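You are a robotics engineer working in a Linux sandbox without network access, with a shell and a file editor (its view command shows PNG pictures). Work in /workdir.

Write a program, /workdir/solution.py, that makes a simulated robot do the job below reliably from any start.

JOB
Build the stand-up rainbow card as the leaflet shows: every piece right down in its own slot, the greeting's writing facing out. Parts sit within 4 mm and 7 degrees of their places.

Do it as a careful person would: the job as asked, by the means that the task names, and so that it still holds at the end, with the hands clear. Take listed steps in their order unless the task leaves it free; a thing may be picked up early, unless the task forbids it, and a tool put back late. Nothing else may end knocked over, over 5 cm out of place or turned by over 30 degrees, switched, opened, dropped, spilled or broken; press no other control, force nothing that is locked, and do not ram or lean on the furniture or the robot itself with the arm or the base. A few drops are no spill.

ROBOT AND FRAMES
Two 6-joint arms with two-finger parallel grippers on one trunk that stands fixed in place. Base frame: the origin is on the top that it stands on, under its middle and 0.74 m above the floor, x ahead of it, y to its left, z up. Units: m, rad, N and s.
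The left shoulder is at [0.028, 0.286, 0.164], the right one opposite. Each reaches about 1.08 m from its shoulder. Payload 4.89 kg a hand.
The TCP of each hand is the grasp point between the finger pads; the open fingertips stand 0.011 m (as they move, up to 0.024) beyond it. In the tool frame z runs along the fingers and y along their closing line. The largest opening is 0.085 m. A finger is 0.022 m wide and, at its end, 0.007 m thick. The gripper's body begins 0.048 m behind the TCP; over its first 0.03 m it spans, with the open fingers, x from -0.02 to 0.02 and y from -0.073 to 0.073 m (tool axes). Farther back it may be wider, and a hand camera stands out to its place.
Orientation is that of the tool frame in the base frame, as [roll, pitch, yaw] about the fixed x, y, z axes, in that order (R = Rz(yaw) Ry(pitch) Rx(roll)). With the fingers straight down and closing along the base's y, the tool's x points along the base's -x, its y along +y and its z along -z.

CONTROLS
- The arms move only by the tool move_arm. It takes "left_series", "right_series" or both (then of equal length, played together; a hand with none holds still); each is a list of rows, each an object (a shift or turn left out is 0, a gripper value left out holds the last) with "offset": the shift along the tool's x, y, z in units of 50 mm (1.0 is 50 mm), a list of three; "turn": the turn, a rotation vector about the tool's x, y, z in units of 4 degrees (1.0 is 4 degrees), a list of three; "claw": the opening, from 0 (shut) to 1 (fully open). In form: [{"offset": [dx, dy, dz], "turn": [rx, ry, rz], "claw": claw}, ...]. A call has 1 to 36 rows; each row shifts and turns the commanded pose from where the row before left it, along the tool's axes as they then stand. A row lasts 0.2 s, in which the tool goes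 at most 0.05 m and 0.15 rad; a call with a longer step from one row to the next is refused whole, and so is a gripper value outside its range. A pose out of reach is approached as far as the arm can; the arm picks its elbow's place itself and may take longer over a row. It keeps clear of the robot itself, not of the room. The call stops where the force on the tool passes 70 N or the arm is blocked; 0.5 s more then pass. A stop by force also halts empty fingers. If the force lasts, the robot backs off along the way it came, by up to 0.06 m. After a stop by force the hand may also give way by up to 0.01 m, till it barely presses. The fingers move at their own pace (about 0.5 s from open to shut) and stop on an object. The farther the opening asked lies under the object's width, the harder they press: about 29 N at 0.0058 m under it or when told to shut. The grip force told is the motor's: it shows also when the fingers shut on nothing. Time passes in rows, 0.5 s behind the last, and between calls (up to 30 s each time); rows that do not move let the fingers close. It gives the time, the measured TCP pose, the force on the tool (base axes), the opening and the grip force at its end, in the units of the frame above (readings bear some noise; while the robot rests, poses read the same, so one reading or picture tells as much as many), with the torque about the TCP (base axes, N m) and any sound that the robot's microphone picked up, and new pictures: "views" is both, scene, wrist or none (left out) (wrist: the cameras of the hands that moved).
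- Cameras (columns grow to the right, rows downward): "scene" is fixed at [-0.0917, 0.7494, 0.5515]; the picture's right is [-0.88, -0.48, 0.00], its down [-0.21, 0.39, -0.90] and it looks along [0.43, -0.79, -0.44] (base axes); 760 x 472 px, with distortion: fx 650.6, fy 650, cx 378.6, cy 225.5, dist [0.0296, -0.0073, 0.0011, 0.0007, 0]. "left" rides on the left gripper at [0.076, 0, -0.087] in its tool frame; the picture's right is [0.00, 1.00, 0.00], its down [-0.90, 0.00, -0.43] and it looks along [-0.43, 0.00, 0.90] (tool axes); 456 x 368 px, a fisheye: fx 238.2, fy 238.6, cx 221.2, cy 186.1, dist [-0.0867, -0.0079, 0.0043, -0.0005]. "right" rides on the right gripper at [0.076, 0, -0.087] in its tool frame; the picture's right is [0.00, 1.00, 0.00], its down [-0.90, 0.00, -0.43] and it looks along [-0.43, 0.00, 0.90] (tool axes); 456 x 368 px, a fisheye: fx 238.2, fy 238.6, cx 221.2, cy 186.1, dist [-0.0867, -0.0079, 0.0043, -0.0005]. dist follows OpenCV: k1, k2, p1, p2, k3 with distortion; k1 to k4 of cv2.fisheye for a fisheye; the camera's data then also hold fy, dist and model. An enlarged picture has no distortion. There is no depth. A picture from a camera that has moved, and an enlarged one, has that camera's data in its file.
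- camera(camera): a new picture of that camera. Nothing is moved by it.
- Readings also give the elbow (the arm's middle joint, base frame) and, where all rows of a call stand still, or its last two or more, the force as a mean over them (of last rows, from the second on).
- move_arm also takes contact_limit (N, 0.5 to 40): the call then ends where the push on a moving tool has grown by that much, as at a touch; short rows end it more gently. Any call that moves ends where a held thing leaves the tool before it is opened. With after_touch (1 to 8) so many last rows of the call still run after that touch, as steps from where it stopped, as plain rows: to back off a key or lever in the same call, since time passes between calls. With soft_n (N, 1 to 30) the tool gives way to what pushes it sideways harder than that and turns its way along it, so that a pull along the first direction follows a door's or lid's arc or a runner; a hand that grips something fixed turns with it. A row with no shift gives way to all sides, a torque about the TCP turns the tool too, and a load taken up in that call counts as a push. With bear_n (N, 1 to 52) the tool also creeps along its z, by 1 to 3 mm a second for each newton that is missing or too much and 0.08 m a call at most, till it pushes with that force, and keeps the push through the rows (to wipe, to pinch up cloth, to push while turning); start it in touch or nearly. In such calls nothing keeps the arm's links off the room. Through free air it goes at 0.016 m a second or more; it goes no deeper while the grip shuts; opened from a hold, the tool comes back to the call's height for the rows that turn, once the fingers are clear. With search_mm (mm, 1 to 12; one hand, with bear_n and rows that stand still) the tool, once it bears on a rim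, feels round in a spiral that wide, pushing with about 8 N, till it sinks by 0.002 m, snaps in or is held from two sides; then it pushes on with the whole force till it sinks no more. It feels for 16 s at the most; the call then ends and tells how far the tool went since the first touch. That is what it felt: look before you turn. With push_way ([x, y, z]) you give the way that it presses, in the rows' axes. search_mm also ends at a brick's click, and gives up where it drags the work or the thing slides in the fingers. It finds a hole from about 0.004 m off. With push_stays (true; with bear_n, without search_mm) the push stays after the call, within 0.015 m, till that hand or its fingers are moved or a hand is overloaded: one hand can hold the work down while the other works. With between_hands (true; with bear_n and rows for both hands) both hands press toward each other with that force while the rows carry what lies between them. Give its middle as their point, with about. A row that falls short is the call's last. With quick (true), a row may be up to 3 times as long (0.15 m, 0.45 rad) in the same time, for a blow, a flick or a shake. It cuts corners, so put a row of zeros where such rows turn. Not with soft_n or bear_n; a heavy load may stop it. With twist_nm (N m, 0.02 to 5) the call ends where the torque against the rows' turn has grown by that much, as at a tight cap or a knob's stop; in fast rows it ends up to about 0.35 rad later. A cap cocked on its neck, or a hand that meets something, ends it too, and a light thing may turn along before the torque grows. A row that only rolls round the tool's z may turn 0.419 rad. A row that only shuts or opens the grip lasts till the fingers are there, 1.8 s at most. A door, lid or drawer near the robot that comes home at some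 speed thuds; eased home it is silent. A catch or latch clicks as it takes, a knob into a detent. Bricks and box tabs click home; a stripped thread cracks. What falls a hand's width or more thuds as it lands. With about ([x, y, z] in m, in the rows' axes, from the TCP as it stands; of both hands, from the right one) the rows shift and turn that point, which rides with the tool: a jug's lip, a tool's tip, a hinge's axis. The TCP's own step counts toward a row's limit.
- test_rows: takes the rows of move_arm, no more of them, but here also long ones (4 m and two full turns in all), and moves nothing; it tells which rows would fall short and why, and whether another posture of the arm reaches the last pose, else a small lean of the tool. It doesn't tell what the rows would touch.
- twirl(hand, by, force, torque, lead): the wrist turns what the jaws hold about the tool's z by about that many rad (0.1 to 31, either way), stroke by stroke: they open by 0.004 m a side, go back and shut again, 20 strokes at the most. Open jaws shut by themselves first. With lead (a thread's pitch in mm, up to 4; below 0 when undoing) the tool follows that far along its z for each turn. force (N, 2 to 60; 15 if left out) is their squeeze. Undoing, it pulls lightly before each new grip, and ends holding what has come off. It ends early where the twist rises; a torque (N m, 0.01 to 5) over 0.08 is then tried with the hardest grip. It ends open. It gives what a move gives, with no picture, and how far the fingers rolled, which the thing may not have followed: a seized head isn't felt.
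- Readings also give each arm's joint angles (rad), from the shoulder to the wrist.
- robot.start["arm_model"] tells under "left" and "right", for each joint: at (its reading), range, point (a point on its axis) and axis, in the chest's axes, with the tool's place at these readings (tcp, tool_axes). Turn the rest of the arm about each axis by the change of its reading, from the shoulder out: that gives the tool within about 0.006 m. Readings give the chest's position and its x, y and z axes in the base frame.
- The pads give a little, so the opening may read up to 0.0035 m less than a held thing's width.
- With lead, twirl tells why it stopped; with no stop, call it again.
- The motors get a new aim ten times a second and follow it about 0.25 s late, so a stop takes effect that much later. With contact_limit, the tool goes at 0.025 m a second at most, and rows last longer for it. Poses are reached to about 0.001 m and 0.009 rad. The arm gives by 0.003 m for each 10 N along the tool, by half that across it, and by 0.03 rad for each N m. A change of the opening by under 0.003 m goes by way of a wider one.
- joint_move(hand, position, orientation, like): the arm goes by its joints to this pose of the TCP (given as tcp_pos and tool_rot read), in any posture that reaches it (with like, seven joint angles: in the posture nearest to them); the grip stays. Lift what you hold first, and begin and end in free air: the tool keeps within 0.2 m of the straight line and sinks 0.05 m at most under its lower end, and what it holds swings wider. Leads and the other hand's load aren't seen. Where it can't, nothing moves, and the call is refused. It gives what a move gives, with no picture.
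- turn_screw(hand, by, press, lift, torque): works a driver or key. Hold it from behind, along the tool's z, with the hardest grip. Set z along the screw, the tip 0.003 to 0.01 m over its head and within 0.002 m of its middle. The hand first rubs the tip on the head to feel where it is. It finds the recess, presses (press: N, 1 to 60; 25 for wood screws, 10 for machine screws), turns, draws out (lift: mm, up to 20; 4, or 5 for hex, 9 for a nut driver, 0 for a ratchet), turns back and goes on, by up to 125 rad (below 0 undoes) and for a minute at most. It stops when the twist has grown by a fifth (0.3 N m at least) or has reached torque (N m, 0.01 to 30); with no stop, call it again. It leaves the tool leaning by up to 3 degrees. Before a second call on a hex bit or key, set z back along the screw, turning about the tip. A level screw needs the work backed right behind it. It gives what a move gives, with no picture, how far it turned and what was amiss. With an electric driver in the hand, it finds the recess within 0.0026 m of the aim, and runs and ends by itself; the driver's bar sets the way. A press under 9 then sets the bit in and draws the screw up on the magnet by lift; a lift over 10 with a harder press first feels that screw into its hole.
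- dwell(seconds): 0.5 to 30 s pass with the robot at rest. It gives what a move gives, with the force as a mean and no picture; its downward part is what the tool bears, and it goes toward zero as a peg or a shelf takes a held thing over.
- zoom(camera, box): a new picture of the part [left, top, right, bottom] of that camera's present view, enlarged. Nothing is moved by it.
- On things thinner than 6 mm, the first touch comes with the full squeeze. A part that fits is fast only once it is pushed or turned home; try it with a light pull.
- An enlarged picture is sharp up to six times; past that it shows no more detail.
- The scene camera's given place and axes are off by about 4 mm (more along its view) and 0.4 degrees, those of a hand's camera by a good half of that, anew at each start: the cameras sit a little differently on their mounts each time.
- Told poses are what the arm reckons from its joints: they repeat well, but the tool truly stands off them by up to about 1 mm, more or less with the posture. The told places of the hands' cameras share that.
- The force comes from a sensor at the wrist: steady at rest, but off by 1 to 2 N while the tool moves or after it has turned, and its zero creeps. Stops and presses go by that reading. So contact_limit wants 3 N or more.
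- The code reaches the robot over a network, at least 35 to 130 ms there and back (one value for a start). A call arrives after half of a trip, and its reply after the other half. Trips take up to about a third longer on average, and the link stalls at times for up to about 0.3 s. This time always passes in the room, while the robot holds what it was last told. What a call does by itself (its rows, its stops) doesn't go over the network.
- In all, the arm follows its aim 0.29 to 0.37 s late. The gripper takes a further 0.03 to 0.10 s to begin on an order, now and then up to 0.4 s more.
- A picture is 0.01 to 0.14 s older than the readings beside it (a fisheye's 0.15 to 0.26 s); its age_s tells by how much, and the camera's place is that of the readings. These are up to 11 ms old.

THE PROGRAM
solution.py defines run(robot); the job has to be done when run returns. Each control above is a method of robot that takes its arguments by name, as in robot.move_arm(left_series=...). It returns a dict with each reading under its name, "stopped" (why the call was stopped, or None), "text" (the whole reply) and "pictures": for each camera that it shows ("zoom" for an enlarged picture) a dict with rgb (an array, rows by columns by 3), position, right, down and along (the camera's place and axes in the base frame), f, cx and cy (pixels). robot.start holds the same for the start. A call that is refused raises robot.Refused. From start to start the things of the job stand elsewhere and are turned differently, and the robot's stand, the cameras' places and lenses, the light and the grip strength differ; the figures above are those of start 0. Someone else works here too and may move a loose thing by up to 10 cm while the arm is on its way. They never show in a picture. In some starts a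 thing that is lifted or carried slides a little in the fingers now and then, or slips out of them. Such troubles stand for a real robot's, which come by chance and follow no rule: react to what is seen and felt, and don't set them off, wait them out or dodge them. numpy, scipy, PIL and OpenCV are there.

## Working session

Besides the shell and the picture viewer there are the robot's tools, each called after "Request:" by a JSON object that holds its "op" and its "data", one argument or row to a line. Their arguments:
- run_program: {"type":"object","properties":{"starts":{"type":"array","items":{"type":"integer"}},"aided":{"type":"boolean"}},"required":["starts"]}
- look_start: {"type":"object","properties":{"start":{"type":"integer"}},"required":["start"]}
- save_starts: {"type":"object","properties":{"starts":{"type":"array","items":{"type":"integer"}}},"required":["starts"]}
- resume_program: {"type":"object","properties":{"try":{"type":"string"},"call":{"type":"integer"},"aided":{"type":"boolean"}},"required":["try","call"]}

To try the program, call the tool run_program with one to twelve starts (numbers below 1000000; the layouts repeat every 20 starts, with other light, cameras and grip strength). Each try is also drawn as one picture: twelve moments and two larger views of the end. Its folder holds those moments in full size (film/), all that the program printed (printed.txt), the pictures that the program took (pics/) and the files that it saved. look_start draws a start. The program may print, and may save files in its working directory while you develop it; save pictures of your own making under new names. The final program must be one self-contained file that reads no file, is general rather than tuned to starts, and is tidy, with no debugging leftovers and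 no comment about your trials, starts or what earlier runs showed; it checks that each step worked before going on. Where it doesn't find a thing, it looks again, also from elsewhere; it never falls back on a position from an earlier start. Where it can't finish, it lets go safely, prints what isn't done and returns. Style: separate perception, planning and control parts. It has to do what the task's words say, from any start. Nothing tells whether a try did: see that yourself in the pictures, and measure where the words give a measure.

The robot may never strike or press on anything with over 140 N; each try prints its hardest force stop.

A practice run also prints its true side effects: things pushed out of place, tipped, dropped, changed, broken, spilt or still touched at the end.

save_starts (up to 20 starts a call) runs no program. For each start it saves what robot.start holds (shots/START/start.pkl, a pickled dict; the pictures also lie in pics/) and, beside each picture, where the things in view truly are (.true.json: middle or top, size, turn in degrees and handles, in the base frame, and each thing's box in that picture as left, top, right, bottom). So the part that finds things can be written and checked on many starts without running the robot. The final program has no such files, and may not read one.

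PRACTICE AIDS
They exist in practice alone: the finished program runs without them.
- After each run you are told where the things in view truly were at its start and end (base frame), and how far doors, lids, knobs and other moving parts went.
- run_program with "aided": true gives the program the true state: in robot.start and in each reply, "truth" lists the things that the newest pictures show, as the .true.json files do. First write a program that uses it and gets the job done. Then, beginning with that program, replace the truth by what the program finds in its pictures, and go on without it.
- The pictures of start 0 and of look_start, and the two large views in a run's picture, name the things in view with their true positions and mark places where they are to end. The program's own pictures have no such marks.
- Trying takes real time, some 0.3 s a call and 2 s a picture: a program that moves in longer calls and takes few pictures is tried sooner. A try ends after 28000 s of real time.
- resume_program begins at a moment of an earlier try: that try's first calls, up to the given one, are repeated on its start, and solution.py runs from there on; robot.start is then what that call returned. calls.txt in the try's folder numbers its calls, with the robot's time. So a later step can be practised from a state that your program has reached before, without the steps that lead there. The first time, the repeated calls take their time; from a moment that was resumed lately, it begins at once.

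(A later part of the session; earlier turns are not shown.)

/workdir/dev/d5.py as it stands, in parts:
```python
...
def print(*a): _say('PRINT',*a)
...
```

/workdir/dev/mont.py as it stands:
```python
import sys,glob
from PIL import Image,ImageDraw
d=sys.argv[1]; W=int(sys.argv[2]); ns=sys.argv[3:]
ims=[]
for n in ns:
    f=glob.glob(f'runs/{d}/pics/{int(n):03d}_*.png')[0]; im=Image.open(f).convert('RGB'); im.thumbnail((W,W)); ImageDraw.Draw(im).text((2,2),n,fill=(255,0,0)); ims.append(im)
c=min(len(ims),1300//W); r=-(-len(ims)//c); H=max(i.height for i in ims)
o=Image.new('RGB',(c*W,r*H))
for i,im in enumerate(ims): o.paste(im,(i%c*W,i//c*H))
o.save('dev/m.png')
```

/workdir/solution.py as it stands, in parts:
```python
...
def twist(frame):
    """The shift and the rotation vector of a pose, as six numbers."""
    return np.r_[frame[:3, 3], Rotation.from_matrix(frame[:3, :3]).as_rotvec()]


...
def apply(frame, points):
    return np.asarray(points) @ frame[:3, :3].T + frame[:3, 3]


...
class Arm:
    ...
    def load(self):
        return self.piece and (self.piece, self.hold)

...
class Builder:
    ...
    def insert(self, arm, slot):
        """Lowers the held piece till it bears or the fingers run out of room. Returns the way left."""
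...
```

```bash
cd /workdir && cat src/b_see.py
```

```text
# ======================================================================================
# Perception
# ======================================================================================

NOMINAL_MOUNT = pose((0.076, 0, -0.0875), (0, -25.5 * DEG, 0)) @ pose(turn=(0, 0, 90 * DEG))
FINGERTIP = 24 * MM
UNSEEN = 0.35


def fingertip(gap):
    """How far the fingertips stand beyond the TCP; they swing back on their links as they open."""
    return FINGERTIP - 57 * MM + np.sqrt((57.2 * MM) ** 2 - (gap / 2 - 5 * MM) ** 2)


def gripper_prisms(gap):
    """The hand in its tool frame, as rows of (x from, x to, z from, z to, half y at each z)."""
    g = gap / 2 / MM
    return MM * np.array([(-11, 11, 12, 24, g + 6.5, g + 6.5),
                          (-11, 11, -19, 12, g + 12.5, g + 12.5),
                          (-11, 11, -59, -19, 62 + g / 2, g + 28),
                          (-11, 11, -92, -59, 48, 64 + g / 2),
                          (-20, 20, -78, -19, 24, g + 15),
                          (-58, 38, -150, -78, 40, 40),
                          (38, 98, -128, -78, 22, 22)])


def finger_solids(tool, gap):
    return [[apply(tool, [(x0, -y, z), (x1, -y, z), (x1, y, z), (x0, y, z)]) for y, z in ((y0, z0), (y1, z1))]
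            for x0, x1, z0, z1, y0, y1 in gripper_prisms(gap)[:3]]


class View:
    """A hand camera's picture and pose, with the state of that hand.

    `white` is the colour that this camera gives to grey.
    """

    def __init__(self, picture, frame, white, tool, gap, load=None):
        self.pose, self.tool, self.gap = frame, tool, gap
        self.held = [load[0].faces(tool @ load[1])] if load else []
        self.rgb = picture["rgb"].astype(np.float32) / np.float32(white)
        self.focal = np.array([picture["f"], picture.get("fy", picture["f"])])
        self.centre = np.array([picture["cx"], picture["cy"]]) - 0.5
        self.fisheye = picture["dist"] if picture.get("model") == "fisheye" else None

    @property
    def eye(self):
        return self.pose[:3, 3]

    def pixel_size(self, frame):
        return np.linalg.norm(self.eye - frame[:3, 3]) / self.focal[0]

    def evened(self):
        """The picture with its dark parts brightened, so that edges count alike in light and shade."""
        return 16 * np.sqrt(self.rgb + 4)

    def project(self, points):
        local = (points - self.eye) @ self.pose[:3, :3]
        if self.fisheye is None:
            scale = 1 / np.maximum(local[..., 2], 1e-3)
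        else:
            radius = np.hypot(local[..., 0], local[..., 1]) + 1e-9
            angle = np.arctan2(radius, local[..., 2])
            scale = angle * np.polyval([*self.fisheye[::-1], 1], angle ** 2) / radius
        return self.centre + self.focal * local[..., :2] * scale[..., None]

    def silhouette(self, solids):
        """Where one of these solids is, each given by two end faces."""
        mask = np.zeros(self.rgb.shape[:2], np.uint8)
        for faces in solids:
            first, second = (np.clip(self.project(face), -2e4, 2e4).round().astype(np.int32) for face in faces)
            sides = np.stack([first, np.roll(first, 1, 0), np.roll(second, 1, 0), second], axis=1)
            for polygon in (first, second, *sides):
                cv2.fillPoly(mask, [polygon], 1)
        return mask

    def covered_by(self, solids, margin=1):
        """Where the hand or one of these solids is."""
        return grown(self.silhouette([*solids, *finger_solids(self.tool, self.gap)]), margin)

    def without(self, solids):
        """The picture with NaN on the hand and on these solids."""
        return np.where(self.covered_by(solids)[..., None], np.float32("nan"), self.rgb)


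def grown(mask, pixels):
    return cv2.dilate(mask, np.ones((2 * pixels + 1,) * 2, np.uint8)) > 0


def sample(image, pixels):
    """The image at a 2D array of pixel positions; NaN outside it."""
    return cv2.remap(image, pixels.astype(np.float32), None, cv2.INTER_LINEAR,
                     borderMode=cv2.BORDER_CONSTANT, borderValue=(np.nan,) * 3)


def hue(rgb):
    """Colour without its brightness."""
    return rgb / (np.sum(rgb, axis=-1, keepdims=True) + 1e-6)


def likeness(rgb, colour):
    """About 1 where the hue is that of this colour, 0 where it is grey or another."""
    wanted, seen = hue(colour) - 1 / 3, hue(rgb + 5) - 1 / 3
    share = seen @ wanted / (wanted @ wanted)
    return np.clip(2 * share - 0.4, 0, 1) * np.clip(5 * (unit(seen) @ unit(wanted)) - 3.3, 0, 1)


def ground_grid(centre, reach, spacing, height):
    steps = np.arange(-reach, reach + spacing / 2, spacing)
    x, y = np.meshgrid(centre[0] + steps, centre[1] + steps)
    return np.dstack([x, y, np.full_like(x, height)])


def table_white(view):
    """The camera's colour cast, from the commonest hue on the table top under it."""
    hues = hue(sample(cv2.blur(view.rgb, (5, 5)), view.project(ground_grid((0.25, 0), 0.25, 0.01, 0))))
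    hues = hues[np.isfinite(hues).all(axis=-1)]
    near = cdist(hues, hues) < 0.015
    return 3 * hues[near[np.argmax(near.sum(axis=1))]].mean(axis=0)


def search_board(view, board, centre, reach, known=()):
    """The places where a board's shape fits a top view best, each as rough poses four ways round."""
    spacing, border = 2.5 * MM, 15 * MM
    radius = np.linalg.norm(board.size / 2 + border)
    grid = ground_grid(centre, reach + radius, spacing, BOARD_HEIGHT)
    seen = sample(view.without(other.faces(other.pose) for other in known), view.project(grid))
    top_view = np.nan_to_num(likeness(seen, board.colour), nan=0.2).astype(np.float32)
    patch = ground_grid((0, 0), round(radius / spacing) * spacing, spacing, 0)
    yaws = np.arange(0, 180, 2) * DEG
    scores = []
    for yaw in yaws:
        beyond = (np.abs(apply(pose(turn=(0, 0, -yaw)), patch)[..., :2]) - board.size / 2).max(axis=-1)
        inside = (beyond < 0) * (0.3 + (beyond > -border))
        outside = (beyond > 0) & (beyond < border)
        template = inside / inside.sum() - outside / outside.sum()
        scores.append(cv2.matchTemplate(top_view, template.astype(np.float32), cv2.TM_CCORR))
    scores = np.array(scores)
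    middles = grid[len(patch) // 2:, len(patch) // 2:][:scores.shape[1], :scores.shape[2]]
    for _ in range(2):
        if scores.max() < 0.25:
            return
        _, row, column = np.unravel_index(scores.argmax(), scores.shape)
        near = np.linalg.norm(middles - middles[row, column], axis=-1) < 0.09
        local, guesses = scores[:, near], []
        for _ in range(2):
            k, place = np.unravel_index(local.argmax(), local.shape)
            guesses += [pose(middles[near][place], (0, 0, yaws[k] - turn)) for turn in (0, np.pi)]
            local[np.cos(2 * (yaws - yaws[k])) > 0] = -1
        yield guesses
        scores[:, near] = 0


def board_edges(board, eye):
    """Points, tangents and normals (away from its colour) of a board's edges that this eye can see."""
    def rectangle(middle, size):
        for axis, sign in itertools.product((0, 1), (1, -1)):
            normal, along = sign * np.eye(3)[axis], np.eye(3)[1 - axis]
            half = size[1 - axis] / 2 - 1.5 * MM
            stations = np.linspace(-half, half, max(3, int(half / (2 * MM))))
            yield middle + normal * size[axis] / 2 + np.outer(stations, along), along, normal

    edges = [(points, along, -normal) for slot in board.slots
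             for points, along, normal in rectangle((slot.x, slot.y, 0), (slot.length, board.slot_width))]
    for points, along, normal in rectangle((0, 0, 0), board.size):
        side_width = (eye - points[0]) @ normal * BOARD_HEIGHT / (eye[2] + BOARD_HEIGHT)
        if not 0.8 * MM < side_width < 6 * MM:  # the two edges of a narrow side can't be told apart
            edges.append((points - (0, 0, BOARD_HEIGHT * (side_width > 0)), along, normal))
    return np.hstack([np.broadcast_arrays(*edge) for edge in edges])


def across_edges(view, points, tangents, normals):
    """The pixels of edge points, and there the unit directions across the edges."""
    pixels = view.project(points)
    across = unit(view.project(points + 1e-4 * tangents) - pixels)[:, ::-1] * (1, -1)
    outward = np.sum((view.project(points + 1e-4 * normals) - pixels) * across, axis=1)
    return pixels, across * np.sign(outward)[:, None]


def peaks(strength, steps):
    """For each row, where its greatest value lies and how great it is; 0 if it lies at an end."""
    best = np.nan_to_num(strength[:, 1:-1]).argmax(axis=1) + 1
    before, peak, after = (strength[np.arange(len(best)), best + k] for k in (-1, 0, 1))
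    found = (peak >= before) & (peak >= after)
    shift = (before - after) / (2 * np.minimum(before - 2 * peak + after, -1e-9))
    return steps[best] + np.where(found, shift, 0) * (steps[1] - steps[0]), np.where(found, peak, 0)


def edge_strength(slope):
    """A one-channel image has to fall outward at an edge; a colour image may change in any way."""
    return -slope if slope.ndim == 2 else np.linalg.norm(slope, axis=2)


def search_edges(view, edges, frames, axes, step, image, masked):
    """Which of the frames, shifted up to 12 steps along two of its axes, puts the edges on the image's."""
    points, tangents, normals = edges[:, ::edges.shape[1] // 150 + 1]
    scale = step / view.pixel_size(frames[0])
    blurred = cv2.GaussianBlur(image, (0, 0), 0.8 * scale)
    blurred[np.isnan(masked[..., 0])] = np.nan
    shifts = step * np.array(list(itertools.product(range(-12, 13), repeat=2))) @ np.eye(3)[list(axes)]
    best, best_score = frames[0], -np.inf
    for frame in frames:
        placed, turn = apply(frame, points), frame[:3, :3].T
        across = across_edges(view, placed, tangents @ turn, normals @ turn)[1] * scale / 2
        pixels = view.project(placed + (shifts @ turn)[:, None])
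        slope = sample(blurred, pixels + across) - sample(blurred, pixels - across)
        scores = np.nansum(np.tanh(edge_strength(slope) / 12), axis=1)
        if scores.max() > best_score:
            best, best_score = frame @ pose(shifts[scores.argmax()]), scores.max()
    return best


def fit_edges(view, edges, frame, spans, image, masked, prior, tolerance=0.6):
    """Moves a frame until its edges lie on those of the image, searched within shrinking spans.

    Returns the frame, which edge points are visible, and which agree within that share of the last span.
    """
    points, tangents, normals = edges
    for span in spans:
        turn = frame[:3, :3].T
        pixels, across = across_edges(view, apply(frame, points), tangents @ turn, normals @ turn)
        steps = np.arange(-span - 1.5, span + 1.6, 0.5)
        lines = pixels[:, None] + steps[:, None] * across[:, None]
        slope = ndimage.gaussian_filter1d(sample(image, lines), 2.0, axis=1, order=1, mode="nearest")
        offset, strength = peaks(edge_strength(slope)[:, 2:-2], steps[2:-2])
        visible = np.isfinite(sample(masked[..., 0], lines)[:, np.abs(steps) < 2.1]).all(axis=1)
        used = visible & (strength > 0.7)
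        agree = np.zeros(len(points), bool)
        if used.sum() < 12:
            break
        found = (pixels + offset[:, None] * across)[used]

        def errors(moved):
            return np.sum((view.project(apply(moved, points[used])) - found) * across[used], axis=1)

        def residuals(change):
            moved = frame @ pose(change[:3], change[3:])
            error = errors(moved) / (span / 4)
            return np.r_[np.sign(error) * np.sqrt(np.log1p(error ** 2)), prior(moved)]

        change = least_squares(residuals, np.zeros(6), x_scale=1e-3, max_nfev=20).x
        frame = frame @ pose(change[:3], change[3:])
        agree[used] = np.abs(errors(frame)) < tolerance * span
    return frame, visible, agree


def held_near(guess, centre, spreads):
    """A prior for fit_edges: shifts (mm) and turns (mrad) about a point of the frame stay this small."""
    return lambda frame: twist(pose(-centre) @ inv(guess) @ frame @ pose(centre)) / (MM * np.array(spreads))


def behind_pieces(view, board, frame, pieces):
    """The picture with NaN where the hand and the pieces hide the board, if it has this pose."""
    standing = [piece.faces(piece.slot.seat(frame if piece.slot.board is board else None))
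                for piece in pieces
                if piece.slot and (piece.slot.board is board or piece.slot.board.pose is not None)]
    return view.without(standing + view.held)


def fit_board(view, board, guess, pieces, slack=1.0):
    """Refines a board's pose on its edges. Returns it with the share of the edges that agree."""
    def prior(frame):
        level = np.r_[(frame[2, 3] - BOARD_HEIGHT) / (0.4 * MM), frame[:2, 2] / 0.0006]
        return np.r_[level / slack, twist(inv(guess) @ frame) / np.repeat((0.01, 0.1), 3)]

    masked = behind_pieces(view, board, guess, pieces)
    edges = board_edges(board, apply(inv(guess), view.eye))
    pixel = view.pixel_size(guess)
    spans = np.maximum((4, 3, 2, 1.5), np.array([5, 2.5, 1.5, 1]) * MM / pixel)
    frame, visible, agree = fit_edges(view, edges, guess, spans, view.rgb @ board.tint, masked, prior, 0.85)
    ends = edges[2][:, 0] != 0
    return frame, min((agree[ends].sum() + 2) / (visible[ends].sum() + 2),
                      agree[~ends].sum() / max(visible[~ends].sum(), 50))


def fit_edge_on(view, piece, frame):
    """Corrects the plane of a held piece, which the camera of its own hand sees as a narrow strip."""
    eye = apply(inv(frame), view.eye)
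    edges = piece.silhouette(eye, 1.5 * MM)
    sight_lines = (edges[0] - eye) * (1, 0, 1)
    distance = np.linalg.norm(sight_lines, axis=1)
    covers = cdist(unit(sight_lines), unit(sight_lines)) * distance < MM
    shown = ~(covers & (distance < distance[:, None] - 5 * MM)).any(axis=1)
    pinch = apply(inv(frame) @ view.tool, (0, 0, FINGERTIP - 8 * MM))
    prior = held_near(frame, pinch, (0.01, 0.15, 0.01, 2, 0.01, 2))
    return fit_edges(view, edges[:, shown], frame, (2.5, 1.5), view.evened(), view.without([]), prior)[0]


def fit_fingers(view, tool):
    """Where the other hand's shut fingers appear, seen from their flat side."""
    side = np.sign(apply(inv(tool), view.eye)[1])
    flanks = [(MM * np.array([11 * x, 8 * side, z]), (0, 0, 1), (x, 0, 0)) for x in (-1, 1) for z in range(-10, 19)]
    spans = np.maximum(1.5, np.array([3, 1.5, 1]) * MM / view.pixel_size(tool))
    prior = held_near(tool, np.zeros(3), (2, 0.01, 0.01, 0.01, 0.5, 0.01))
    frame, _, agree = fit_edges(view, np.array(flanks).swapaxes(0, 1), tool, spans,
                                -view.evened().max(axis=2), view.without([]), prior)
    return frame if agree.mean() > 0.4 else tool


def fit_face_on(view, piece, tool, hold):
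    """How a piece sits in the other hand, which shows its face. Returns that and the fit's support."""
    tool = fit_fingers(view, tool)
    guess = tool @ hold
    image, masked = view.evened(), view.without(finger_solids(tool, THICKNESS))
    edges = piece.silhouette(apply(inv(guess), view.eye), 2 * MM)
    pinch = apply(inv(hold), (0, 0, FINGERTIP - 8 * MM))
    turned = [guess @ turned_about(pinch, (0, angle, 0)) for angle in np.arange(-15, 15.1, 0.5) * DEG]
    frame = search_edges(view, edges, turned, (0, 2), MM, image, masked)
    spans = np.maximum(1.5, np.array([2.5, 1.5, 1]) * MM / view.pixel_size(guess))
    prior = held_near(frame, pinch, (5, 0.3, 5, 0.3, 50, 0.3))
    frame, visible, agree = fit_edges(view, edges, frame, spans, image, masked, prior)
    change = twist(pose(-pinch) @ inv(guess) @ frame @ pose(pinch))
    slide = pose(change[:3] * (1, 0, 1)) @ turned_about(pinch, change[3:] * (0, 1, 0))
    return hold @ slide, agree.sum() / max(visible.sum(), len(agree) / 2)


def upper_rim(view, image, piece, frame):
    """The image's values along the visible part of a piece's upper rim, if the piece has this pose."""
    points, normals = piece.rim(2 * MM)
    eye = apply(inv(frame), view.eye)
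    shown = (np.sum(unit(eye - points) * normals, axis=1) > 0.3) & (points[:, 2] > piece.height * 0.6)
    values = sample(image, view.project(apply(frame, points))[None])[0]
    return values[shown & np.isfinite(values.reshape(len(points), -1)).all(axis=1)]


def piece_support(view, piece, frame):
    """The share of a piece's upper rim that shows its colour, if the piece has this pose."""
    colours = upper_rim(view, view.without([]), piece, frame)
    wanted = hue(piece.colour)
    tolerance = 0.04 + 0.45 * np.linalg.norm(wanted - 1 / 3)
    return np.sum(np.linalg.norm(hue(colours) - wanted, axis=1) < tolerance) / max(len(colours), 4)


def locate_board(view, board, pieces, guesses, slack=1.0):
    """The best fit of a board from rough poses; None unless it and its pieces are plainly seen."""
    best, best_score = None, 0.0
    for guess in guesses:
        turned = [guess @ pose(turn=(0, 0, angle)) for angle in np.arange(-6, 7, 1.5) * DEG]
        frame = search_edges(view, board_edges(board, apply(inv(guess), view.eye)), turned, (0, 1), 2.2 * MM,
                             view.rgb @ board.tint, behind_pieces(view, board, guess, pieces))
        frame, _ = fit_board(view, board, frame, pieces, slack)
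        frame, support = fit_board(view, board, frame, pieces, slack)
        shown = np.mean([piece_support(view, piece, piece.slot.seat(frame))
                         for piece in pieces if piece.slot and piece.slot.board is board] or [1])
        if support > 0.72 and shown > 0.2 and support + shown > best_score:
            best, best_score = frame, support + shown
    return best


def locate_leaflet(views, racks):
    """A frame on the leaflet's lower edge, which is the plainest pale edge on the table behind the racks."""
    behind = np.mean([apply(rack.pose, (0, rack.size[1] / 2, -BOARD_HEIGHT)) for rack in racks], axis=0)
    sides = [[(x, y, 0) for y in np.linspace(-0.12, 0.12, 40)] for x in (-3 * MM, 3 * MM)]

    def contrast(frame):
        paleness = [sample(view.rgb, view.project(apply(frame, sides))).min(axis=-1) for view in views]
        return np.nansum(np.tanh(10 * np.diff(np.log1p(paleness), axis=1)))

    return max((pose(behind + (x * MM, 0, 0), (0, 0, yaw * DEG)) for x in range(4, 90, 2) for yaw in range(-8, 9)),
               key=contrast)


def ink_share(view, frame):
    """How much of the banner's face toward the camera is covered with dark writing; None if it is hidden."""
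    y = np.copysign(THICKNESS / 2, apply(inv(frame), view.eye)[1])
    x, z = np.meshgrid(np.linspace(-36, 36, 150) * MM, np.linspace(21, 33, 25) * MM)
    shade = sample(view.without([]), view.project(apply(frame, np.dstack([x, np.full_like(x, y), z])))).sum(axis=-1)
    shade = shade[np.isfinite(shade)]
    return np.mean(shade < 0.72 * np.percentile(shade, 75)) if len(shade) > x.size / 2 else None


def colour_map(view, piece, kit):
    """For each pixel, from 0 to 1, how much it looks like this loose piece."""
    rgb = cv2.GaussianBlur(view.rgb, (0, 0), 0.7) + 2
    wanted = hue(piece.colour)

    def distinct(colour):
        return np.linalg.norm(hue(colour) - wanted) > 0.07

    rivals = filter(distinct, [np.ones(3)] + [thing.colour for thing in kit.boards + kit.pieces])
    own, *others = (np.linalg.norm(hue(rgb) - hue(colour), axis=-1) for colour in (piece.colour, *rivals))
    nearest = np.min(others, axis=0)
    likely = np.clip(0.5 + 2 * (nearest - own) / (nearest + own), 0, 1)
    if not distinct(np.ones(3)):
        paleness = np.clip(rgb.min(axis=-1), 1, 255)
        window = 2 * int(min(0.07 * view.focal[0] / view.eye[2], 100)) + 1
        likely *= np.clip(5 * (paleness / cv2.medianBlur(paleness.astype(np.uint8), window) - 1.15), 0, 1)
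    standing = kit.standing()
    hidden = view.covered_by(other.faces(other.pose) for other in standing)
    likely[hidden] = np.maximum(likely[hidden], UNSEEN)
    likely[view.covered_by((other.faces(other.pose) for other in standing if not distinct(other.colour)), 3)] = UNSEEN
    return likely.astype(np.float32)


def colour_patches(view, piece, kit):
    """The middles and areas of the patches that have a piece's colour, on the table before the leaflet."""
    spacing, far_end = 2 * MM, kit.leaflet[0, 3]
    grid = ground_grid(piece.last_known[:2, 3], 0.45, spacing, BOARD_HEIGHT)
    shown = sample(colour_map(view, piece, kit), view.project(grid)) > 0.55
    shown &= (grid[..., 0] > -0.03) & (grid[..., 0] < far_end)
    labels, count = ndimage.label(ndimage.binary_dilation(shown, iterations=4))
    areas = ndimage.sum_labels(shown, labels, range(1, count + 1)) * spacing ** 2
    patches = [(grid[shown & (labels == k + 1)].mean(axis=0), areas[k]) for k in np.flatnonzero(areas > 5e-5)]
    return [(middle, area) for middle, area in patches if middle[0] < far_end - 25 * MM]


def overlap(views, maps, piece, frame):
    """How well, from 0 to 1, a piece with this pose and the patches of its colour there cover each other."""
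    both = either = 0
    for view, image in zip(views, maps):
        shape = view.silhouette([piece.faces(frame)])
        near = grown(shape, int(15 * MM / view.pixel_size(frame))) & (image != np.float32(UNSEEN))
        both += np.minimum(shape, image)[near].sum()
        either += np.maximum(shape, image)[near].sum()
    return both / max(either, 100)


def locate_loose(views, piece, kit, centre):
    """The pose of a lost piece near this point, in one of its slots or not; None if it isn't there."""
    maps = [colour_map(view, piece, kit) for view in views]
    frame = fit_loose(views, maps, piece, centre)
    score = overlap(views, maps, piece, frame)
    for seat in (piece.home.seat(), piece.goal.seat()):
        rims = [upper_rim(view, image, piece, seat) for view, image in zip(views, maps)]
        rim_shown = sum(len(rim) > 8 and rim.mean() > 0.7 for rim in rims) > 1
        if rim_shown and score < max(0.6, overlap(views, maps, piece, seat) + 0.15):
            return seat
    return frame if score > 0.5 else None


def fit_loose(views, maps, piece, centre):
    """The likeliest pose of a piece that lies or leans anyhow near this point.

    Random poses are scored by the piece's colour just inside and outside its outline in all views,
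    and the best of them are improved in ever smaller steps.
    """
    rng = np.random.default_rng(0)
    rim, normals = piece.rim((piece.height + piece.half_width) / 16)

    def seen(images, points):
        return np.array([np.nan_to_num(sample(image, view.project(points)), nan=UNSEEN)
                         for view, image in zip(views, images)])

    def scores(turns, shifts, blur):
        images = [cv2.GaussianBlur(image, (0, 0), blur / view.pixel_size(pose(centre)))
                  for view, image in zip(views, maps)]
        points = np.vstack([rim - 1.2 * MM * normals, rim + (0.2 * MM + 2 * blur) * normals]) - middle
        placed = points @ turns.as_matrix().swapaxes(1, 2) + shifts[:, None]
        inside, outside = seen(images, placed).reshape(len(views), len(shifts), 2, -1).mean(axis=(0, 3)).T
        return inside - outside - 20 * np.maximum(-placed[:, :len(rim), 2].min(axis=1), 0)

    cells = np.vstack([ground_grid(centre, 0.12, 3 * MM, z) for z in np.arange(2, 150, 6) * MM])
    evidence = seen(maps, cells).prod(axis=0) + 1e-6
    cells, middle, count = cells[evidence > 0.5 * evidence.max()], rim.mean(axis=0), 30000
    tilts = rng.normal(90, np.resize((10, 60), count))
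    turns = Rotation.from_euler("yxz", np.c_[rng.uniform(0, 360, count), tilts, rng.uniform(0, 360, count)], True)
    shifts = rng.choice(cells, count) - turns.apply(rng.choice(piece.points, count) - middle)
    score = scores(turns, shifts, 5 * MM)
    for step, kept in zip(np.geomspace(6, 0.2, 24) * MM, np.geomspace(200, 3, 24).astype(int)):
        parents = np.repeat(np.argsort(-score)[:kept], 60)
        change = rng.normal(0, step, (len(parents), 6)) * np.tile(np.linspace(0, 1.5, 60), kept)[:, None]
        turns = Rotation.from_rotvec(change[:, 3:] * (2, 2, 1) / rim.std(axis=0).max()) * turns[parents]
        shifts = shifts[parents] + change[:, :3] * (1, 1, 2)
        score = scores(turns, shifts, max(0.7 * step, 0.5 * MM))
        best = score.reshape(kept, 60).argmax(axis=1) + 60 * np.arange(kept)
        turns, shifts, score = turns[best], shifts[best], score[best]
    best = score.argmax()
    return pose(shifts[best], turns[best].as_rotvec()) @ pose(-middle)


def solve_mount(tools, sightings):
    """The camera's pose on the tool, from tool poses and one board's poses in the camera's frame."""
    first = tools[0] @ NOMINAL_MOUNT @ sightings[0]
    noise = MM * np.array([0.15, 0.15, 0.2, 1.5, 1.5, 0.7])
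    tolerance = MM * np.array([3, 3, 3, 4, 4, 4])

    def unpack(x):
        return NOMINAL_MOUNT @ pose(x[:3], x[3:6]), first @ pose(x[6:9], x[9:])

    def residuals(x):
        mount, board = unpack(x)
        errors = [twist(inv(board) @ tool @ mount @ seen) / noise for tool, seen in zip(tools, sightings)]
        level = np.r_[(board[2, 3] - BOARD_HEIGHT) / (0.6 * MM), board[:2, 2] / 0.002]
        return np.r_[np.ravel(errors), level, x[:6] / tolerance]

    result = least_squares(residuals, np.zeros(12), x_scale=1e-3)
    return unpack(result.x)[0], np.abs(result.fun).max()
```

```bash
cd /workdir && ls -d runs/029*; cat dev/d5.py; for d in runs/029*_3 runs/029*_13; do echo $d; grep -v '   move' $d/trace.txt | grep -n -E 'hand_over|place|insert|face_on|edge_on|choose_grip|!|pick' | cut -c1-170 | head -50; done
```

```text
runs/029_start13
runs/029_start2
runs/029_start3
runs/029_start9

# practice set-up: the sky panel is set down askew on a board, so that it topples and has to be gathered up
def print(*a): _say('PRINT',*a)
def _lay(s,sky,frames):
    grip,_=s.choose_grip(sky,[]) if sky.slot is sky.home else (placing_grips(sky,s.room(sky))[0],0)
    arm=s.pick(sky,grip)
    for F in frames:
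        for T in (F@inv(arm.hold),F@HALF_TURN@inv(arm.hold)):
            T=raised(T,.02)
            if s.room().is_free(arm.hand,line(raised(T,.15),T,.01),.02,arm.load) and s.go_to(arm,T):
                arm.glide(raised(arm.aim,-.04),step=3*MM,limit=4);sky.lose(arm.tool@arm.hold);arm.release(.012);arm.glide(raised(arm.aim,.06),step=.01)
                return True
    s.place(arm,sky.goal)
def _dev(robot):
    import builtins
    s=Builder(robot);s.survey()
    for a in s.arms.values(): s.calibrate(a)
    sky=s.kit.pieces[-1];rng=np.random.default_rng();out=[]
    B=s.kit.base
    for k in range(2):
        if k==0: frames=[s.kit.racks[0].pose@pose((rng.normal(0,.01),.11,0),(0,0,0))@pose(turn=(-.15,0,0))]
        else: frames=[B.pose@pose((rng.normal(0,.01),y*.053,0),(0,0,rng.normal(0,.2)))@pose(turn=(y*.15,0,0)) for y in (1,-1,1,-1)]
        try:
            laid=_lay(s,sky,frames)
            if laid and k==1:
                s.find_fallen(sky)
                with contextlib.suppress(Trouble): s.slide(sky)
            if laid: s.install(sky)
            out.append('ok' if laid else 'skip')
        except Trouble as e:
            out.append('FAIL');break
    builtins.print(*out)
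ATTEMPTS=4
runs/029*_3
runs/029*_13grep: runs/029*_3/trace.txt: No such file or directory
grep: runs/029*_13/trace.txt: No such file or directory
```

```bash
cd /workdir && for d in runs/029_start3 runs/029_start13; do echo $d; grep -v '   move' $d/trace.txt | grep -E 'hand_over|place|insert|face_on|edge_on|choose_grip|!|pick' | cut -c1-150 | head -64; done
```

```text
runs/029_start3
[38 60.6]   choose_grip sky panel -> (Grip(left x21 side1.0 lean-0 w3 z176 s0.0), True) cpu 0.7
[38 60.6] > pick  sky panel Grip(left x21 side1.0 lean-0 w3 z176 s0.0)
[44 70.8]   pick sky panel -> left cpu 0.1
[65 102.2]   choose_grip sky panel -> (Grip(left x110 side1.0 lean90 w3 z93 s-0.6), False) cpu 1.1
[65 102.2] > pick  sky panel Grip(left x110 side1.0 lean90 w3 z93 s-0.6)
[71 122.9]   pick sky panel -> left cpu 0.6
[71 122.9] > hand_over  left
[87 158.0]   face_on [-7.24  0.    4.12 -0.   41.35 -0.  ] 0.8717948717948718
[87 158.0]   face_on [-7.8   0.    6.3  -0.   40.83  0.  ] 0.48863636363636365
[87 158.0]   hand_over -> right cpu 1.3
[87 158.0] > place  right card base
[93 173.9]   edge_on [-0.    0.05  0.   -0.11 -0.    1.28]
[99 185.4]   insert -> 0.0134 cpu 0.0
[106 198.6]   insert -> 0.0136 cpu 0.0
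[114 217.4]   face_on [ 0.02 -0.    0.18 -0.    0.71  0.  ] 0.8522727272727273
[114 217.4]   face_on [ 0.25  0.    3.15 -0.   -1.4   0.  ] 0.48011363636363635
[120 233.4]   edge_on [-0.    0.13  0.    0.81 -0.    0.03]
[127 247.2]   insert -> 0.0136 cpu 0.0
[137 267.6]   insert -> 0.0140 cpu 0.0
[145 286.5]   face_on [  5.97  -0.    -3.79   0.   -39.93  -0.  ] 0.8664772727272727
[145 286.5]   face_on [  5.98  -0.    13.3    0.   -40.08  -0.  ] 0.875
[151 302.3]   edge_on [ 0.    0.25  0.    1.27 -0.   -0.42]
[158 316.1]   insert -> 0.0139 cpu 0.0
[166 331.4]   insert -> 0.0133 cpu 0.0
[172 342.7]   insert -> 0.0128 cpu 0.0
[178 354.3]   insert -> 0.0137 cpu 0.0
[184 365.3]   insert -> 0.0135 cpu 0.0
[188 371.9]   insert -> 0.0180 cpu 0.0
[195 390.1]   face_on [  6.45   0.    -0.77   0.   -28.77  -0.  ] 0.8636363636363636
[195 390.1]   face_on [  6.73   0.     9.98   0.   -29.71   0.  ] 0.48295454545454547
[201 406.2]   edge_on [ 0.    0.14  0.    0.81 -0.    0.1 ]
[208 420.3]   insert -> 0.0139 cpu 0.0
[216 435.8]   insert -> 0.0138 cpu 0.0
[220 442.7]   insert -> 0.0142 cpu 0.0
[226 454.4]   insert -> 0.0142 cpu 0.0
[235 472.5]   insert -> 0.0137 cpu 0.0
[239 479.4]   insert -> 0.0152 cpu 0.0
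[247 495.0]   insert -> 0.0137 cpu 0.0
[256 513.7]   insert -> 0.0144 cpu 0.0
[264 532.5]   face_on [-0.43  0.    0.06  0.    1.86 -0.  ] 0.8693181818181818
[264 532.5]   face_on [-0.48  0.    2.17  0.    2.14 -0.  ] 0.4971590909090909
[270 548.4]   edge_on [ 0.    0.07  0.    0.78 -0.    0.41]
[278 564.6]   insert -> 0.0140 cpu 0.0
[284 575.5]   insert -> 0.0139 cpu 0.0
[291 588.7]   insert -> 0.0138 cpu 0.0
[296 598.2]   insert -> 0.0142 cpu 0.0
[304 614.0]   insert -> 0.0136 cpu 0.0
[313 632.4]   insert -> 0.0151 cpu 0.0
[320 645.5]   insert -> 0.0141 cpu 0.0
[327 659.4]   insert -> 0.0141 cpu 0.0
[335 678.3]   face_on [-0.39 -0.    0.4  -0.    2.28 -0.  ] 0.8664772727272727
[335 678.3]   face_on [-0.27  0.    4.   -0.    1.17 -0.  ] 0.4715909090909091
[335 678.3] ! place Trouble('it does not go into its slot')
[335 678.3] > place  right wide rack
[340 689.3]   edge_on [ 0.    0.08  0.    0.55 -0.    0.72]
[347 703.2]   insert -> 0.0148 cpu 0.0
[353 714.3]   insert -> 0.0142 cpu 0.0
[360 727.9]   face_on [ 11.16  -0.    -1.08  -0.   -79.03   0.  ] 0.8490028490028491
[360 727.9]   face_on [ 11.44  -0.    11.36  -0.   -78.11   0.  ] 0.5227272727272727
[365 738.8]   edge_on [ 0.   -0.12 -0.   -0.44  0.    0.07]
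[373 755.0]   insert -> 0.0137 cpu 0.0
[380 768.3]   insert -> 0.0134 cpu 0.0
[387 782.4]   face_on [ 0.27 -0.    0.08 -0.   -0.56  0.  ] 0.8547008547008547
[387 782.4]   face_on [ 0.13  0.   12.6  -0.    0.8   0.  ] 0.5170454545454546
runs/029_start13
[38 61.2]   choose_grip sky panel -> (Grip(left x21 side-1.0 lean-0 w3 z176 s0.0), True) cpu 0.5
[38 61.2] > pick  sky panel Grip(left x21 side-1.0 lean-0 w3 z176 s0.0)
[46 73.3]   pick sky panel -> left cpu 0.2
[67 104.6]   choose_grip sky panel -> (Grip(left x-64 side1.0 lean-0 w3 z-10 s-0.6), False) cpu 0.6
[67 104.6] > pick  sky panel Grip(left x-64 side1.0 lean-0 w3 z-10 s-0.6)
[73 127.8]   pick sky panel -> left cpu 0.7
[73 127.8] > hand_over  left
[89 166.0]   face_on [-20.25   0.     1.72   0.    39.11  -0.  ] 0.14328358208955225
[89 166.0]   face_on [-56.52  -0.     3.87   0.   254.33   0.  ] 0.19658119658119658
[94 174.7]   face_on [-12.07  -0.     4.35   0.    75.64   0.  ] 0.20833333333333334
[94 174.7]   face_on [-30.76   0.     6.99  -0.   237.23   0.  ] 0.22443181818181818
[94 174.7] ! measure_hold Trouble('its place in the fingers could not be measured')
[94 174.7] ! hand_over Trouble('its place in the fingers could not be measured')
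[94 174.7] PRINT The sky panel: its place in the fingers could not be measured.
[94 174.7] > place  right wide rack
[99 185.3]   edge_on [-0.    0.1  -0.   -0.19  0.    1.43]
[105 196.4]   insert -> 0.0038 cpu 0.0
[110 205.7]   choose_grip sky panel -> (Grip(left x21 side-1.0 lean-0 w3 z176 s0.0), True) cpu 0.5
[110 205.7] > pick  sky panel Grip(left x21 side-1.0 lean-0 w3 z176 s0.0)
[118 217.7]   pick sky panel -> left cpu 0.2
[118 217.7] > place  left card base
[121 221.1]   edge_on [ 0.   -0.03  0.    0.28  0.   -1.51]
[133 245.6]   insert -> 0.0003 cpu 0.0
[136 249.2] > pick  sky panel Grip(left x21 side-1.0 lean-0 w3 z176 s0.0)
[144 259.0]   pick sky panel -> left cpu 0.2
[187 330.6]   choose_grip sky panel -> (Grip(left x87 side1.0 lean7 w3 z182 s-0.6), False) cpu 1.1
[187 330.6] > pick  sky panel Grip(left x87 side1.0 lean7 w3 z182 s-0.6)
[195 351.4]   pick sky panel -> left cpu 0.9
[195 351.4] > hand_over  left
[214 394.3]   face_on [ 16.55   0.    -7.53   0.   -95.34  -0.  ] 0.41714285714285715
[214 394.3]   face_on [ 17.61  -0.     0.48   0.   -97.39   0.  ] 0.9005681818181818
[214 394.3]   hand_over -> right cpu 2.2
[214 394.3] > place  right card base
[219 403.6]   edge_on [-0.    0.28 -0.    0.29  0.    0.74]
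[225 415.8]   insert -> 0.0146 cpu 0.0
[230 425.0]   insert -> 0.0144 cpu 0.0
[237 437.2]   face_on [-4.36  0.   -1.32 -0.   27.12  0.  ] 0.9011299435028248
[237 437.2]   face_on [-4.76  0.    3.59 -0.   27.63 -0.  ] 0.4958904109589041
[242 446.4]   edge_on [-0.    0.13  0.    0.08  0.    1.92]
[248 458.4]   insert -> 0.0155 cpu 0.0
[254 469.7]   insert -> 0.0155 cpu 0.0
[261 481.8]   face_on [-0.24  0.   -0.32  0.   -0.59  0.  ] 0.8985915492957747
[261 481.8]   face_on [-0.32  0.   12.48  0.    0.53  0.  ] 0.494475138121547
[266 491.2]   edge_on [ 0.   -0.04 -0.   -0.04 -0.   -0.24]
[273 505.0]   insert -> 0.0141 cpu 0.0
[280 518.5]   insert -> 0.0136 cpu 0.0
[285 527.8]   insert -> 0.0150 cpu 0.0
[291 539.3]   insert -> 0.0148 cpu 0.0
[296 547.9]   insert -> 0.0148 cpu 0.0
[303 561.7]   insert -> 0.0143 cpu 0.0
[310 574.0]   face_on [-0.46 -0.   -0.52 -0.    4.74  0.  ] 0.9070422535211268
[310 574.0]   face_on [-0.51 -0.    4.58 -0.    4.42  0.  ] 0.5095890410958904
[315 583.2]   edge_on [-0.    0.18  0.    0.07  0.    3.23]
[324 601.5]   insert -> 0.0138 cpu 0.0
[334 621.6]   insert -> 0.0135 cpu 0.0
[340 632.8]   insert -> 0.0139 cpu 0.0
[348 648.7]   insert -> 0.0133 cpu 0.0
[352 655.5]   insert -> 0.0147 cpu 0.0
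[362 675.7]   insert -> 0.0130 cpu 0.0
[370 691.8]   insert -> 0.0150 cpu 0.0
[378 707.2]   insert -> 0.0167 cpu 0.0
[381 713.0] ! measure_hold Trouble('it slipped out of the fingers')
[381 713.0] ! place Trouble('it slipped out of the fingers')
[399 742.1]   choose_grip sky panel -> (Grip(right x21 side1.0 lean-0 w3 z176 s0.0), True) cpu 0.7
```

```bash
cd /workdir && python3 - <<'E'
import pickle,numpy as np,sys
sys.path.insert(0,'.')
from solution import *
np.set_printoptions(suppress=True,precision=2,linewidth=200)
L=pickle.load(open('runs/029_start3/log.pkl','rb'))
for e in L:
    if e[0]=='call' and e[1] in (93,101,120):
        print(e[1],e[2],e[4]['right_tcp_pos'],e[4]['right_tool_rot'])
        tr=e[4].get('truth')
        for t in tr or []:
            if 'sky' in str(t) or 'base' in str(t.get('name','')): print('   ',t)
    if e[0]=='fn' and e[1] in (93,120) and e[2] in('fit_edge_on','fit_board'):
        r=e[5] if e[2]=='fit_edge_on' else e[5][0]
        print(e[1],e[2],twist(r)*1e3, apply(r,(0,0,.086))*1e3, np.degrees(np.arctan2(r[1,0],r[0,0])))
E
sed -n '/^\[87 /,/^\[101 /p' runs/029_start3/trace.txt | cut -c1-190
```

```text
[87 158.0]   fingers [-0.28  0.    0.    0.    0.    0.  ]
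[87 158.0]   face_on [-7.24  0.    4.12 -0.   41.35 -0.  ] 0.8717948717948718
[87 158.0]   fingers [-0.28  0.    0.    0.    0.    0.  ]
[87 158.0]   face_on [-7.8   0.    6.3  -0.   40.83  0.  ] 0.48863636363636365
[87 158.0]   hand_over -> right cpu 1.3
[87 158.0] > place  right card base
[89 164.3]    move l 22  [437.2 352.  418.9] F [-0.6, 2.2, -4.6] gap 0.0168 0.0 
[91 172.2]    move r 36  [159.5  61.4 367.8] F [-0.1, 2.1, -0.7] gap 0.0027 19.9 
[92 173.9]    move r 5  [145.4  66.1 364.3] F [0.43, 1.74, -0.6] gap 0.0027 20.0 
[93 173.9]   fit_board card base -> ([ 195.83   27.46   19.18    0.23   -0.68 1262.35], 1.0000) cpu 0.0
[93 173.9]   fit_board card base -> ([ 195.83   27.46   19.19    0.23   -0.68 1262.35], 1.0000) cpu 0.0
[93 173.9]   edge_on [-0.    0.05  0.   -0.11 -0.    1.28]
[94 176.9]    move r 11  [146.3  66.1 213.2] F [0.47, 1.76, -0.41] gap 0.0027 20.7 
[95 176.9]   fit_board card base -> ([ 195.55   27.01   19.01    0.42   -0.3  1262.38], 1.0000) cpu 0.0
[95 176.9]   fit_board card base -> ([ 195.55   27.01   19.01    0.42   -0.3  1262.38], 1.0000) cpu 0.0
[96 179.8]    move r 10 3.5 [144.6  65.5 194.6] F [-0.13, 0.4, -0.91] gap 0.0027 20.1 
[97 182.1]    move r 8 3.5 [143.6  64.8 194.2] F [0.02, -0.27, -0.54] gap 0.0027 20.5 
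[97 182.1]   align -> True cpu 0.0
[98 183.8]    move r 5 4 [143.5  65.1 190.7] F [-0.18, 0.01, -0.39] gap 0.0027 20.2 
[99 185.4]    move r 6 8 [143.6  65.4 190.4] F [0.1, 0.2, 0.6] gap 0.0027 20.5 stopped in row 5 (right hand): TOUCH
[99 185.4]   insert -> 0.0134 cpu 0.0
[100 187.8]    move r 9  [143.6  65.1 213.3] F [0.25, 0.09, -0.93] gap 0.0027 20.2 
[101 187.8]   fit_board card base -> ([ 195.61   27.     18.69    0.43   -0.5  1263.94], 1.0000) cpu 0.0Traceback (most recent call last):
  File "<stdin>", line 8, in <module>
KeyError: 'right_tcp_pos'
```

```bash
cd /workdir && cat > dev/t_ins.py <<'E'
import pickle,numpy as np,sys
sys.path.insert(0,'.')
from solution import *
np.set_printoptions(suppress=True,precision=2,linewidth=200)
L=pickle.load(open(sys.argv[1]+'/log.pkl','rb'))
ns=list(map(int,sys.argv[2:]))
for e in L:
    if e[0]=='call' and e[1] in ns:
        print(e[1],e[2],e[4].get('right_tcp_pos'),e[4].get('right_tool_rot'))
        tr=e[4].get('truth')
        for t in tr or []:
            if 'sky' in str(t) or 'base' in str(t)[:80]: print('   ',str(t)[:330])
    if e[0]=='fn' and e[1] in ns and e[2] in('fit_edge_on','fit_board'):
        r=e[5] if e[2]=='fit_edge_on' else e[5][0]
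        print(e[1],e[2],twist(r)*1e3, apply(r,(0,0,.086))*1e3, np.degrees(np.arctan2(r[1,0],r[0,0])))
E
python3 dev/t_ins.py runs/029_start3 93 95 99 101 120; python3 dev/mont.py runs/029_start3 700 87 95
```

```text
93 zoom None None
    {'name': 'slotted card base', 'centre': [0.195, 0.027, 0.01], 'size': [0.21, 0.145, 0.019], 'yaw': 72.0, 'tilt': 0, 'foot_top_z': [0.0, 0.019]}
    {'name': 'sky panel', 'centre': [0.139, 0.046, 0.278], 'size': [0.2, 0.003, 0.172], 'yaw': 73.0, 'tilt': 179, 'foot_top_z': [0.191, 0.364]}
93 fit_board [ 195.83   27.46   19.18    0.23   -0.68 1262.35] [195.8   27.41 105.18] 72.32735623579305
93 fit_board [ 195.83   27.46   19.19    0.23   -0.68 1262.35] [195.8   27.41 105.19] 72.3274764210529
93 fit_edge_on [ 140.48   46.9   191.24   -0.94  -10.84 1265.97] [139.73  46.44 277.24] 72.53665807494993
95 zoom None None
    {'name': 'slotted card base', 'centre': [0.195, 0.027, 0.01], 'size': [0.21, 0.145, 0.019], 'yaw': 72.0, 'tilt': 0, 'foot_top_z': [0.0, 0.019]}
    {'name': 'sky panel', 'centre': [0.14, 0.046, 0.127], 'size': [0.2, 0.003, 0.172], 'yaw': 73.0, 'tilt': 180, 'foot_top_z': [0.04, 0.213]}
95 fit_board [ 195.55   27.01   19.01    0.42   -0.3  1262.38] [195.55  26.97 105.01] 72.32882050608298
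95 fit_board [ 195.55   27.01   19.01    0.42   -0.3  1262.38] [195.55  26.97 105.01] 72.32895936913307
99 move_arm [0.1436, 0.0654, 0.1904] [3.136, -0.044, 1.264]
    {'name': 'slotted card base', 'centre': [0.195, 0.027, 0.01], 'size': [0.21, 0.145, 0.019], 'yaw': 72.0, 'tilt': 0, 'foot_top_z': [0.0, 0.019]}
    {'name': 'sky panel', 'centre': [0.137, 0.045, 0.104], 'size': [0.2, 0.003, 0.172], 'yaw': 72.0, 'tilt': 180, 'foot_top_z': [0.017, 0.19]}
101 zoom None None
    {'name': 'slotted card base', 'centre': [0.195, 0.027, 0.01], 'size': [0.21, 0.145, 0.019], 'yaw': 72.0, 'tilt': 0, 'foot_top_z': [0.0, 0.019]}
    {'name': 'sky panel', 'centre': [0.137, 0.046, 0.127], 'size': [0.2, 0.003, 0.172], 'yaw': 72.0, 'tilt': 180, 'foot_top_z': [0.04, 0.214]}
101 fit_board [ 195.61   27.     18.69    0.43   -0.5  1263.94] [195.6   26.95 104.69] 72.41867690514118
101 fit_board [ 195.61   27.01   18.69    0.43   -0.51 1263.94] [195.6   26.95 104.69] 72.41859258237821
120 zoom None None
    {'name': 'slotted card base', 'centre': [0.195, 0.027, 0.01], 'size': [0.21, 0.145, 0.019], 'yaw': 72.0, 'tilt': 0, 'foot_top_z': [0.0, 0.019]}
    {'name': 'sky panel', 'centre': [0.138, 0.046, 0.278], 'size': [0.2, 0.003, 0.172], 'yaw': 72.0, 'tilt': 180, 'foot_top_z': [0.191, 0.364]}
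120 fit_board [ 195.61   27.01   19.17    0.07   -0.41 1264.31] [195.58  26.99 105.17] 72.43956139681822
120 fit_board [ 195.61   27.01   19.17    0.07   -0.41 1264.31] [195.58  26.99 105.17] 72.43954268321545
120 fit_edge_on [ 138.25   46.12  191.5     1.96   -2.48 1265.28] [138.18  45.87 277.5 ] 72.49518462485037Traceback (most recent call last):
  File "/workdir/dev/mont.py", line 6, in <module>
    f=glob.glob(f'runs/{d}/pics/{int(n):03d}_*.png')[0]; im=Image.open(f).convert('RGB'); im.thumbnail((W,W)); ImageDraw.Draw(im).text((2,2),n,fill=(255,0,0)); ims.append(im)
      ~~~~~~~~~~~~~~~~~~~~~~~~~~~~~~~~~~~~~~~~~~~~~~^^^
IndexError: list index out of range
```

View /workdir/dev/m.png

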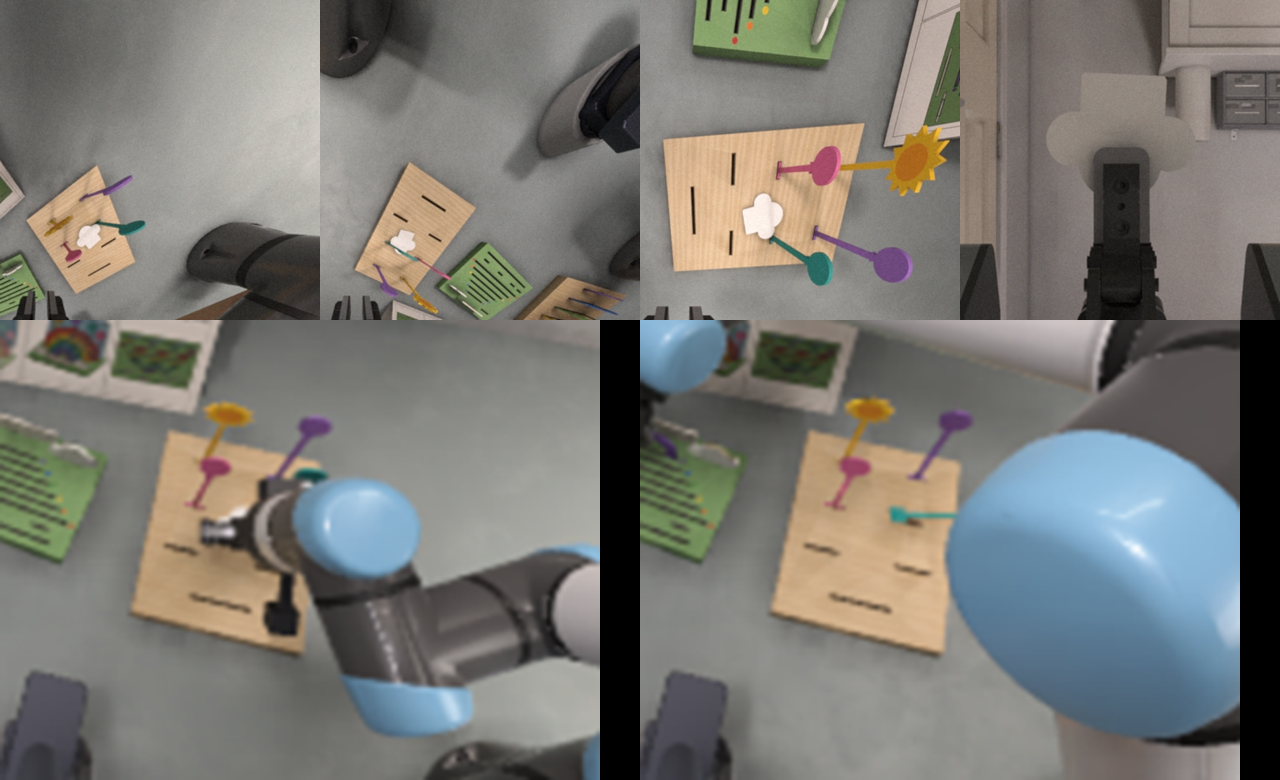

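```bash
cd /workdir && python3 dev/t_ins.py runs/029_start13 89 99 219 | grep sky; python3 dev/mont.py 029_start13 420 89 94 214 && cp dev/m.png dev/m1.png; cat dev/t_sky.py; ls dev
```

```text
    {'name': 'sky panel', 'centre': [0.39, -0.08, 0.357], 'size': [0.2, 0.003, 0.172], 'yaw': 0.0, 'tilt': 41, 'foot_top_z': [0.227, 0.487]}
    {'name': 'sky panel', 'centre': [0.45, 0.339, 0.295], 'size': [0.2, 0.003, 0.172], 'yaw': -90.0, 'tilt': 16, 'foot_top_z': [0.185, 0.405]}
    {'name': 'sky panel', 'centre': [0.282, 0.114, 0.277], 'size': [0.2, 0.003, 0.172], 'yaw': -41.0, 'tilt': 1, 'foot_top_z': [0.19, 0.364]}
from rand_test import *
for k in (2,3,8,15):
  for name in ('lean','rack','rack+side','table'):
    s=Sim(k);b=s.b;K=b.kit;sky=K.pieces[-1]
    for p in K.pieces[:-1]: p.slot=p.goal
    W=K.boards[1].pose;sky.slot=None
    sky.loose={'lean':W@pose((.015,.056,.002),(-60*DEG,0,0)),'rack':W@pose((0,.105,.0015),(90*DEG,0,0)),'rack+side':W@pose((-.035,.08,.0015),(90*DEG,0,0)),'table':W@pose((-.22,.08,-.0175),(90*DEG,0,0))}[name]
    t=time.time();room=b.room();G=relay_grips(sky,room);pl=placing_grips(sky,room)
    print(k,name,len(G),[(g.hand[0],(apply(g.on_piece,(0,0,FINGERTIP))[::2]*1e3).round().astype(int).tolist(),round(float(g.slant),1),len(receiving_grips(g,pl,room))) for g in G[:3]],round(time.time()-t,1),end=' ')
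    if not G:
        t=time.time();w=next(slides(sky,room),None);print(w and (w[0],w[2][:3,3].round(3)),round(time.time()-t,1),end='')
    print()
basic.py
core.py
d1.py
d2.py
d3.py
d4.py
d5.py
e1.py
ed.py
edge.py
ev.sh
ev2.sh
fb.py
geo.py
j1.py
j2.py
j3.py
j4.py
j5.py
j6.py
j7.py
le.py
lg.py
lo.py
lw.py
m.png
measure.py
mont.py
mv.py
ov.sh
plan_test.py
rand_test.py
sh.sh
sheet.py
slips.py
sup.py
sup2.py
t1.py
t2.py
t3.py
t4.py
t5.py
t6.py
t7.py
t8.py
t9.py
t_face.py
t_ink.py
t_ins.py
t_sky.py
tr.py
tr2.py
u1.py
u10.py
u11.py
u12.py
u2.py
u3.py
u4.py
u5.py
u6.py
u7.py
u8.py
u9.py
why.py
why2.py
wrap.pyTraceback (most recent call last):
  File "/workdir/dev/mont.py", line 6, in <module>
    f=glob.glob(f'runs/{d}/pics/{int(n):03d}_*.png')[0]; im=Image.open(f).convert('RGB'); im.thumbnail((W,W)); ImageDraw.Draw(im).text((2,2),n,fill=(255,0,0)); ims.append(im)
      ~~~~~~~~~~~~~~~~~~~~~~~~~~~~~~~~~~~~~~~~~~~~~~^^^
IndexError: list index out of range
```

View /workdir/dev/m1.png

```text
The path /workdir/dev/m1.png does not exist. Please provide a valid path.
```

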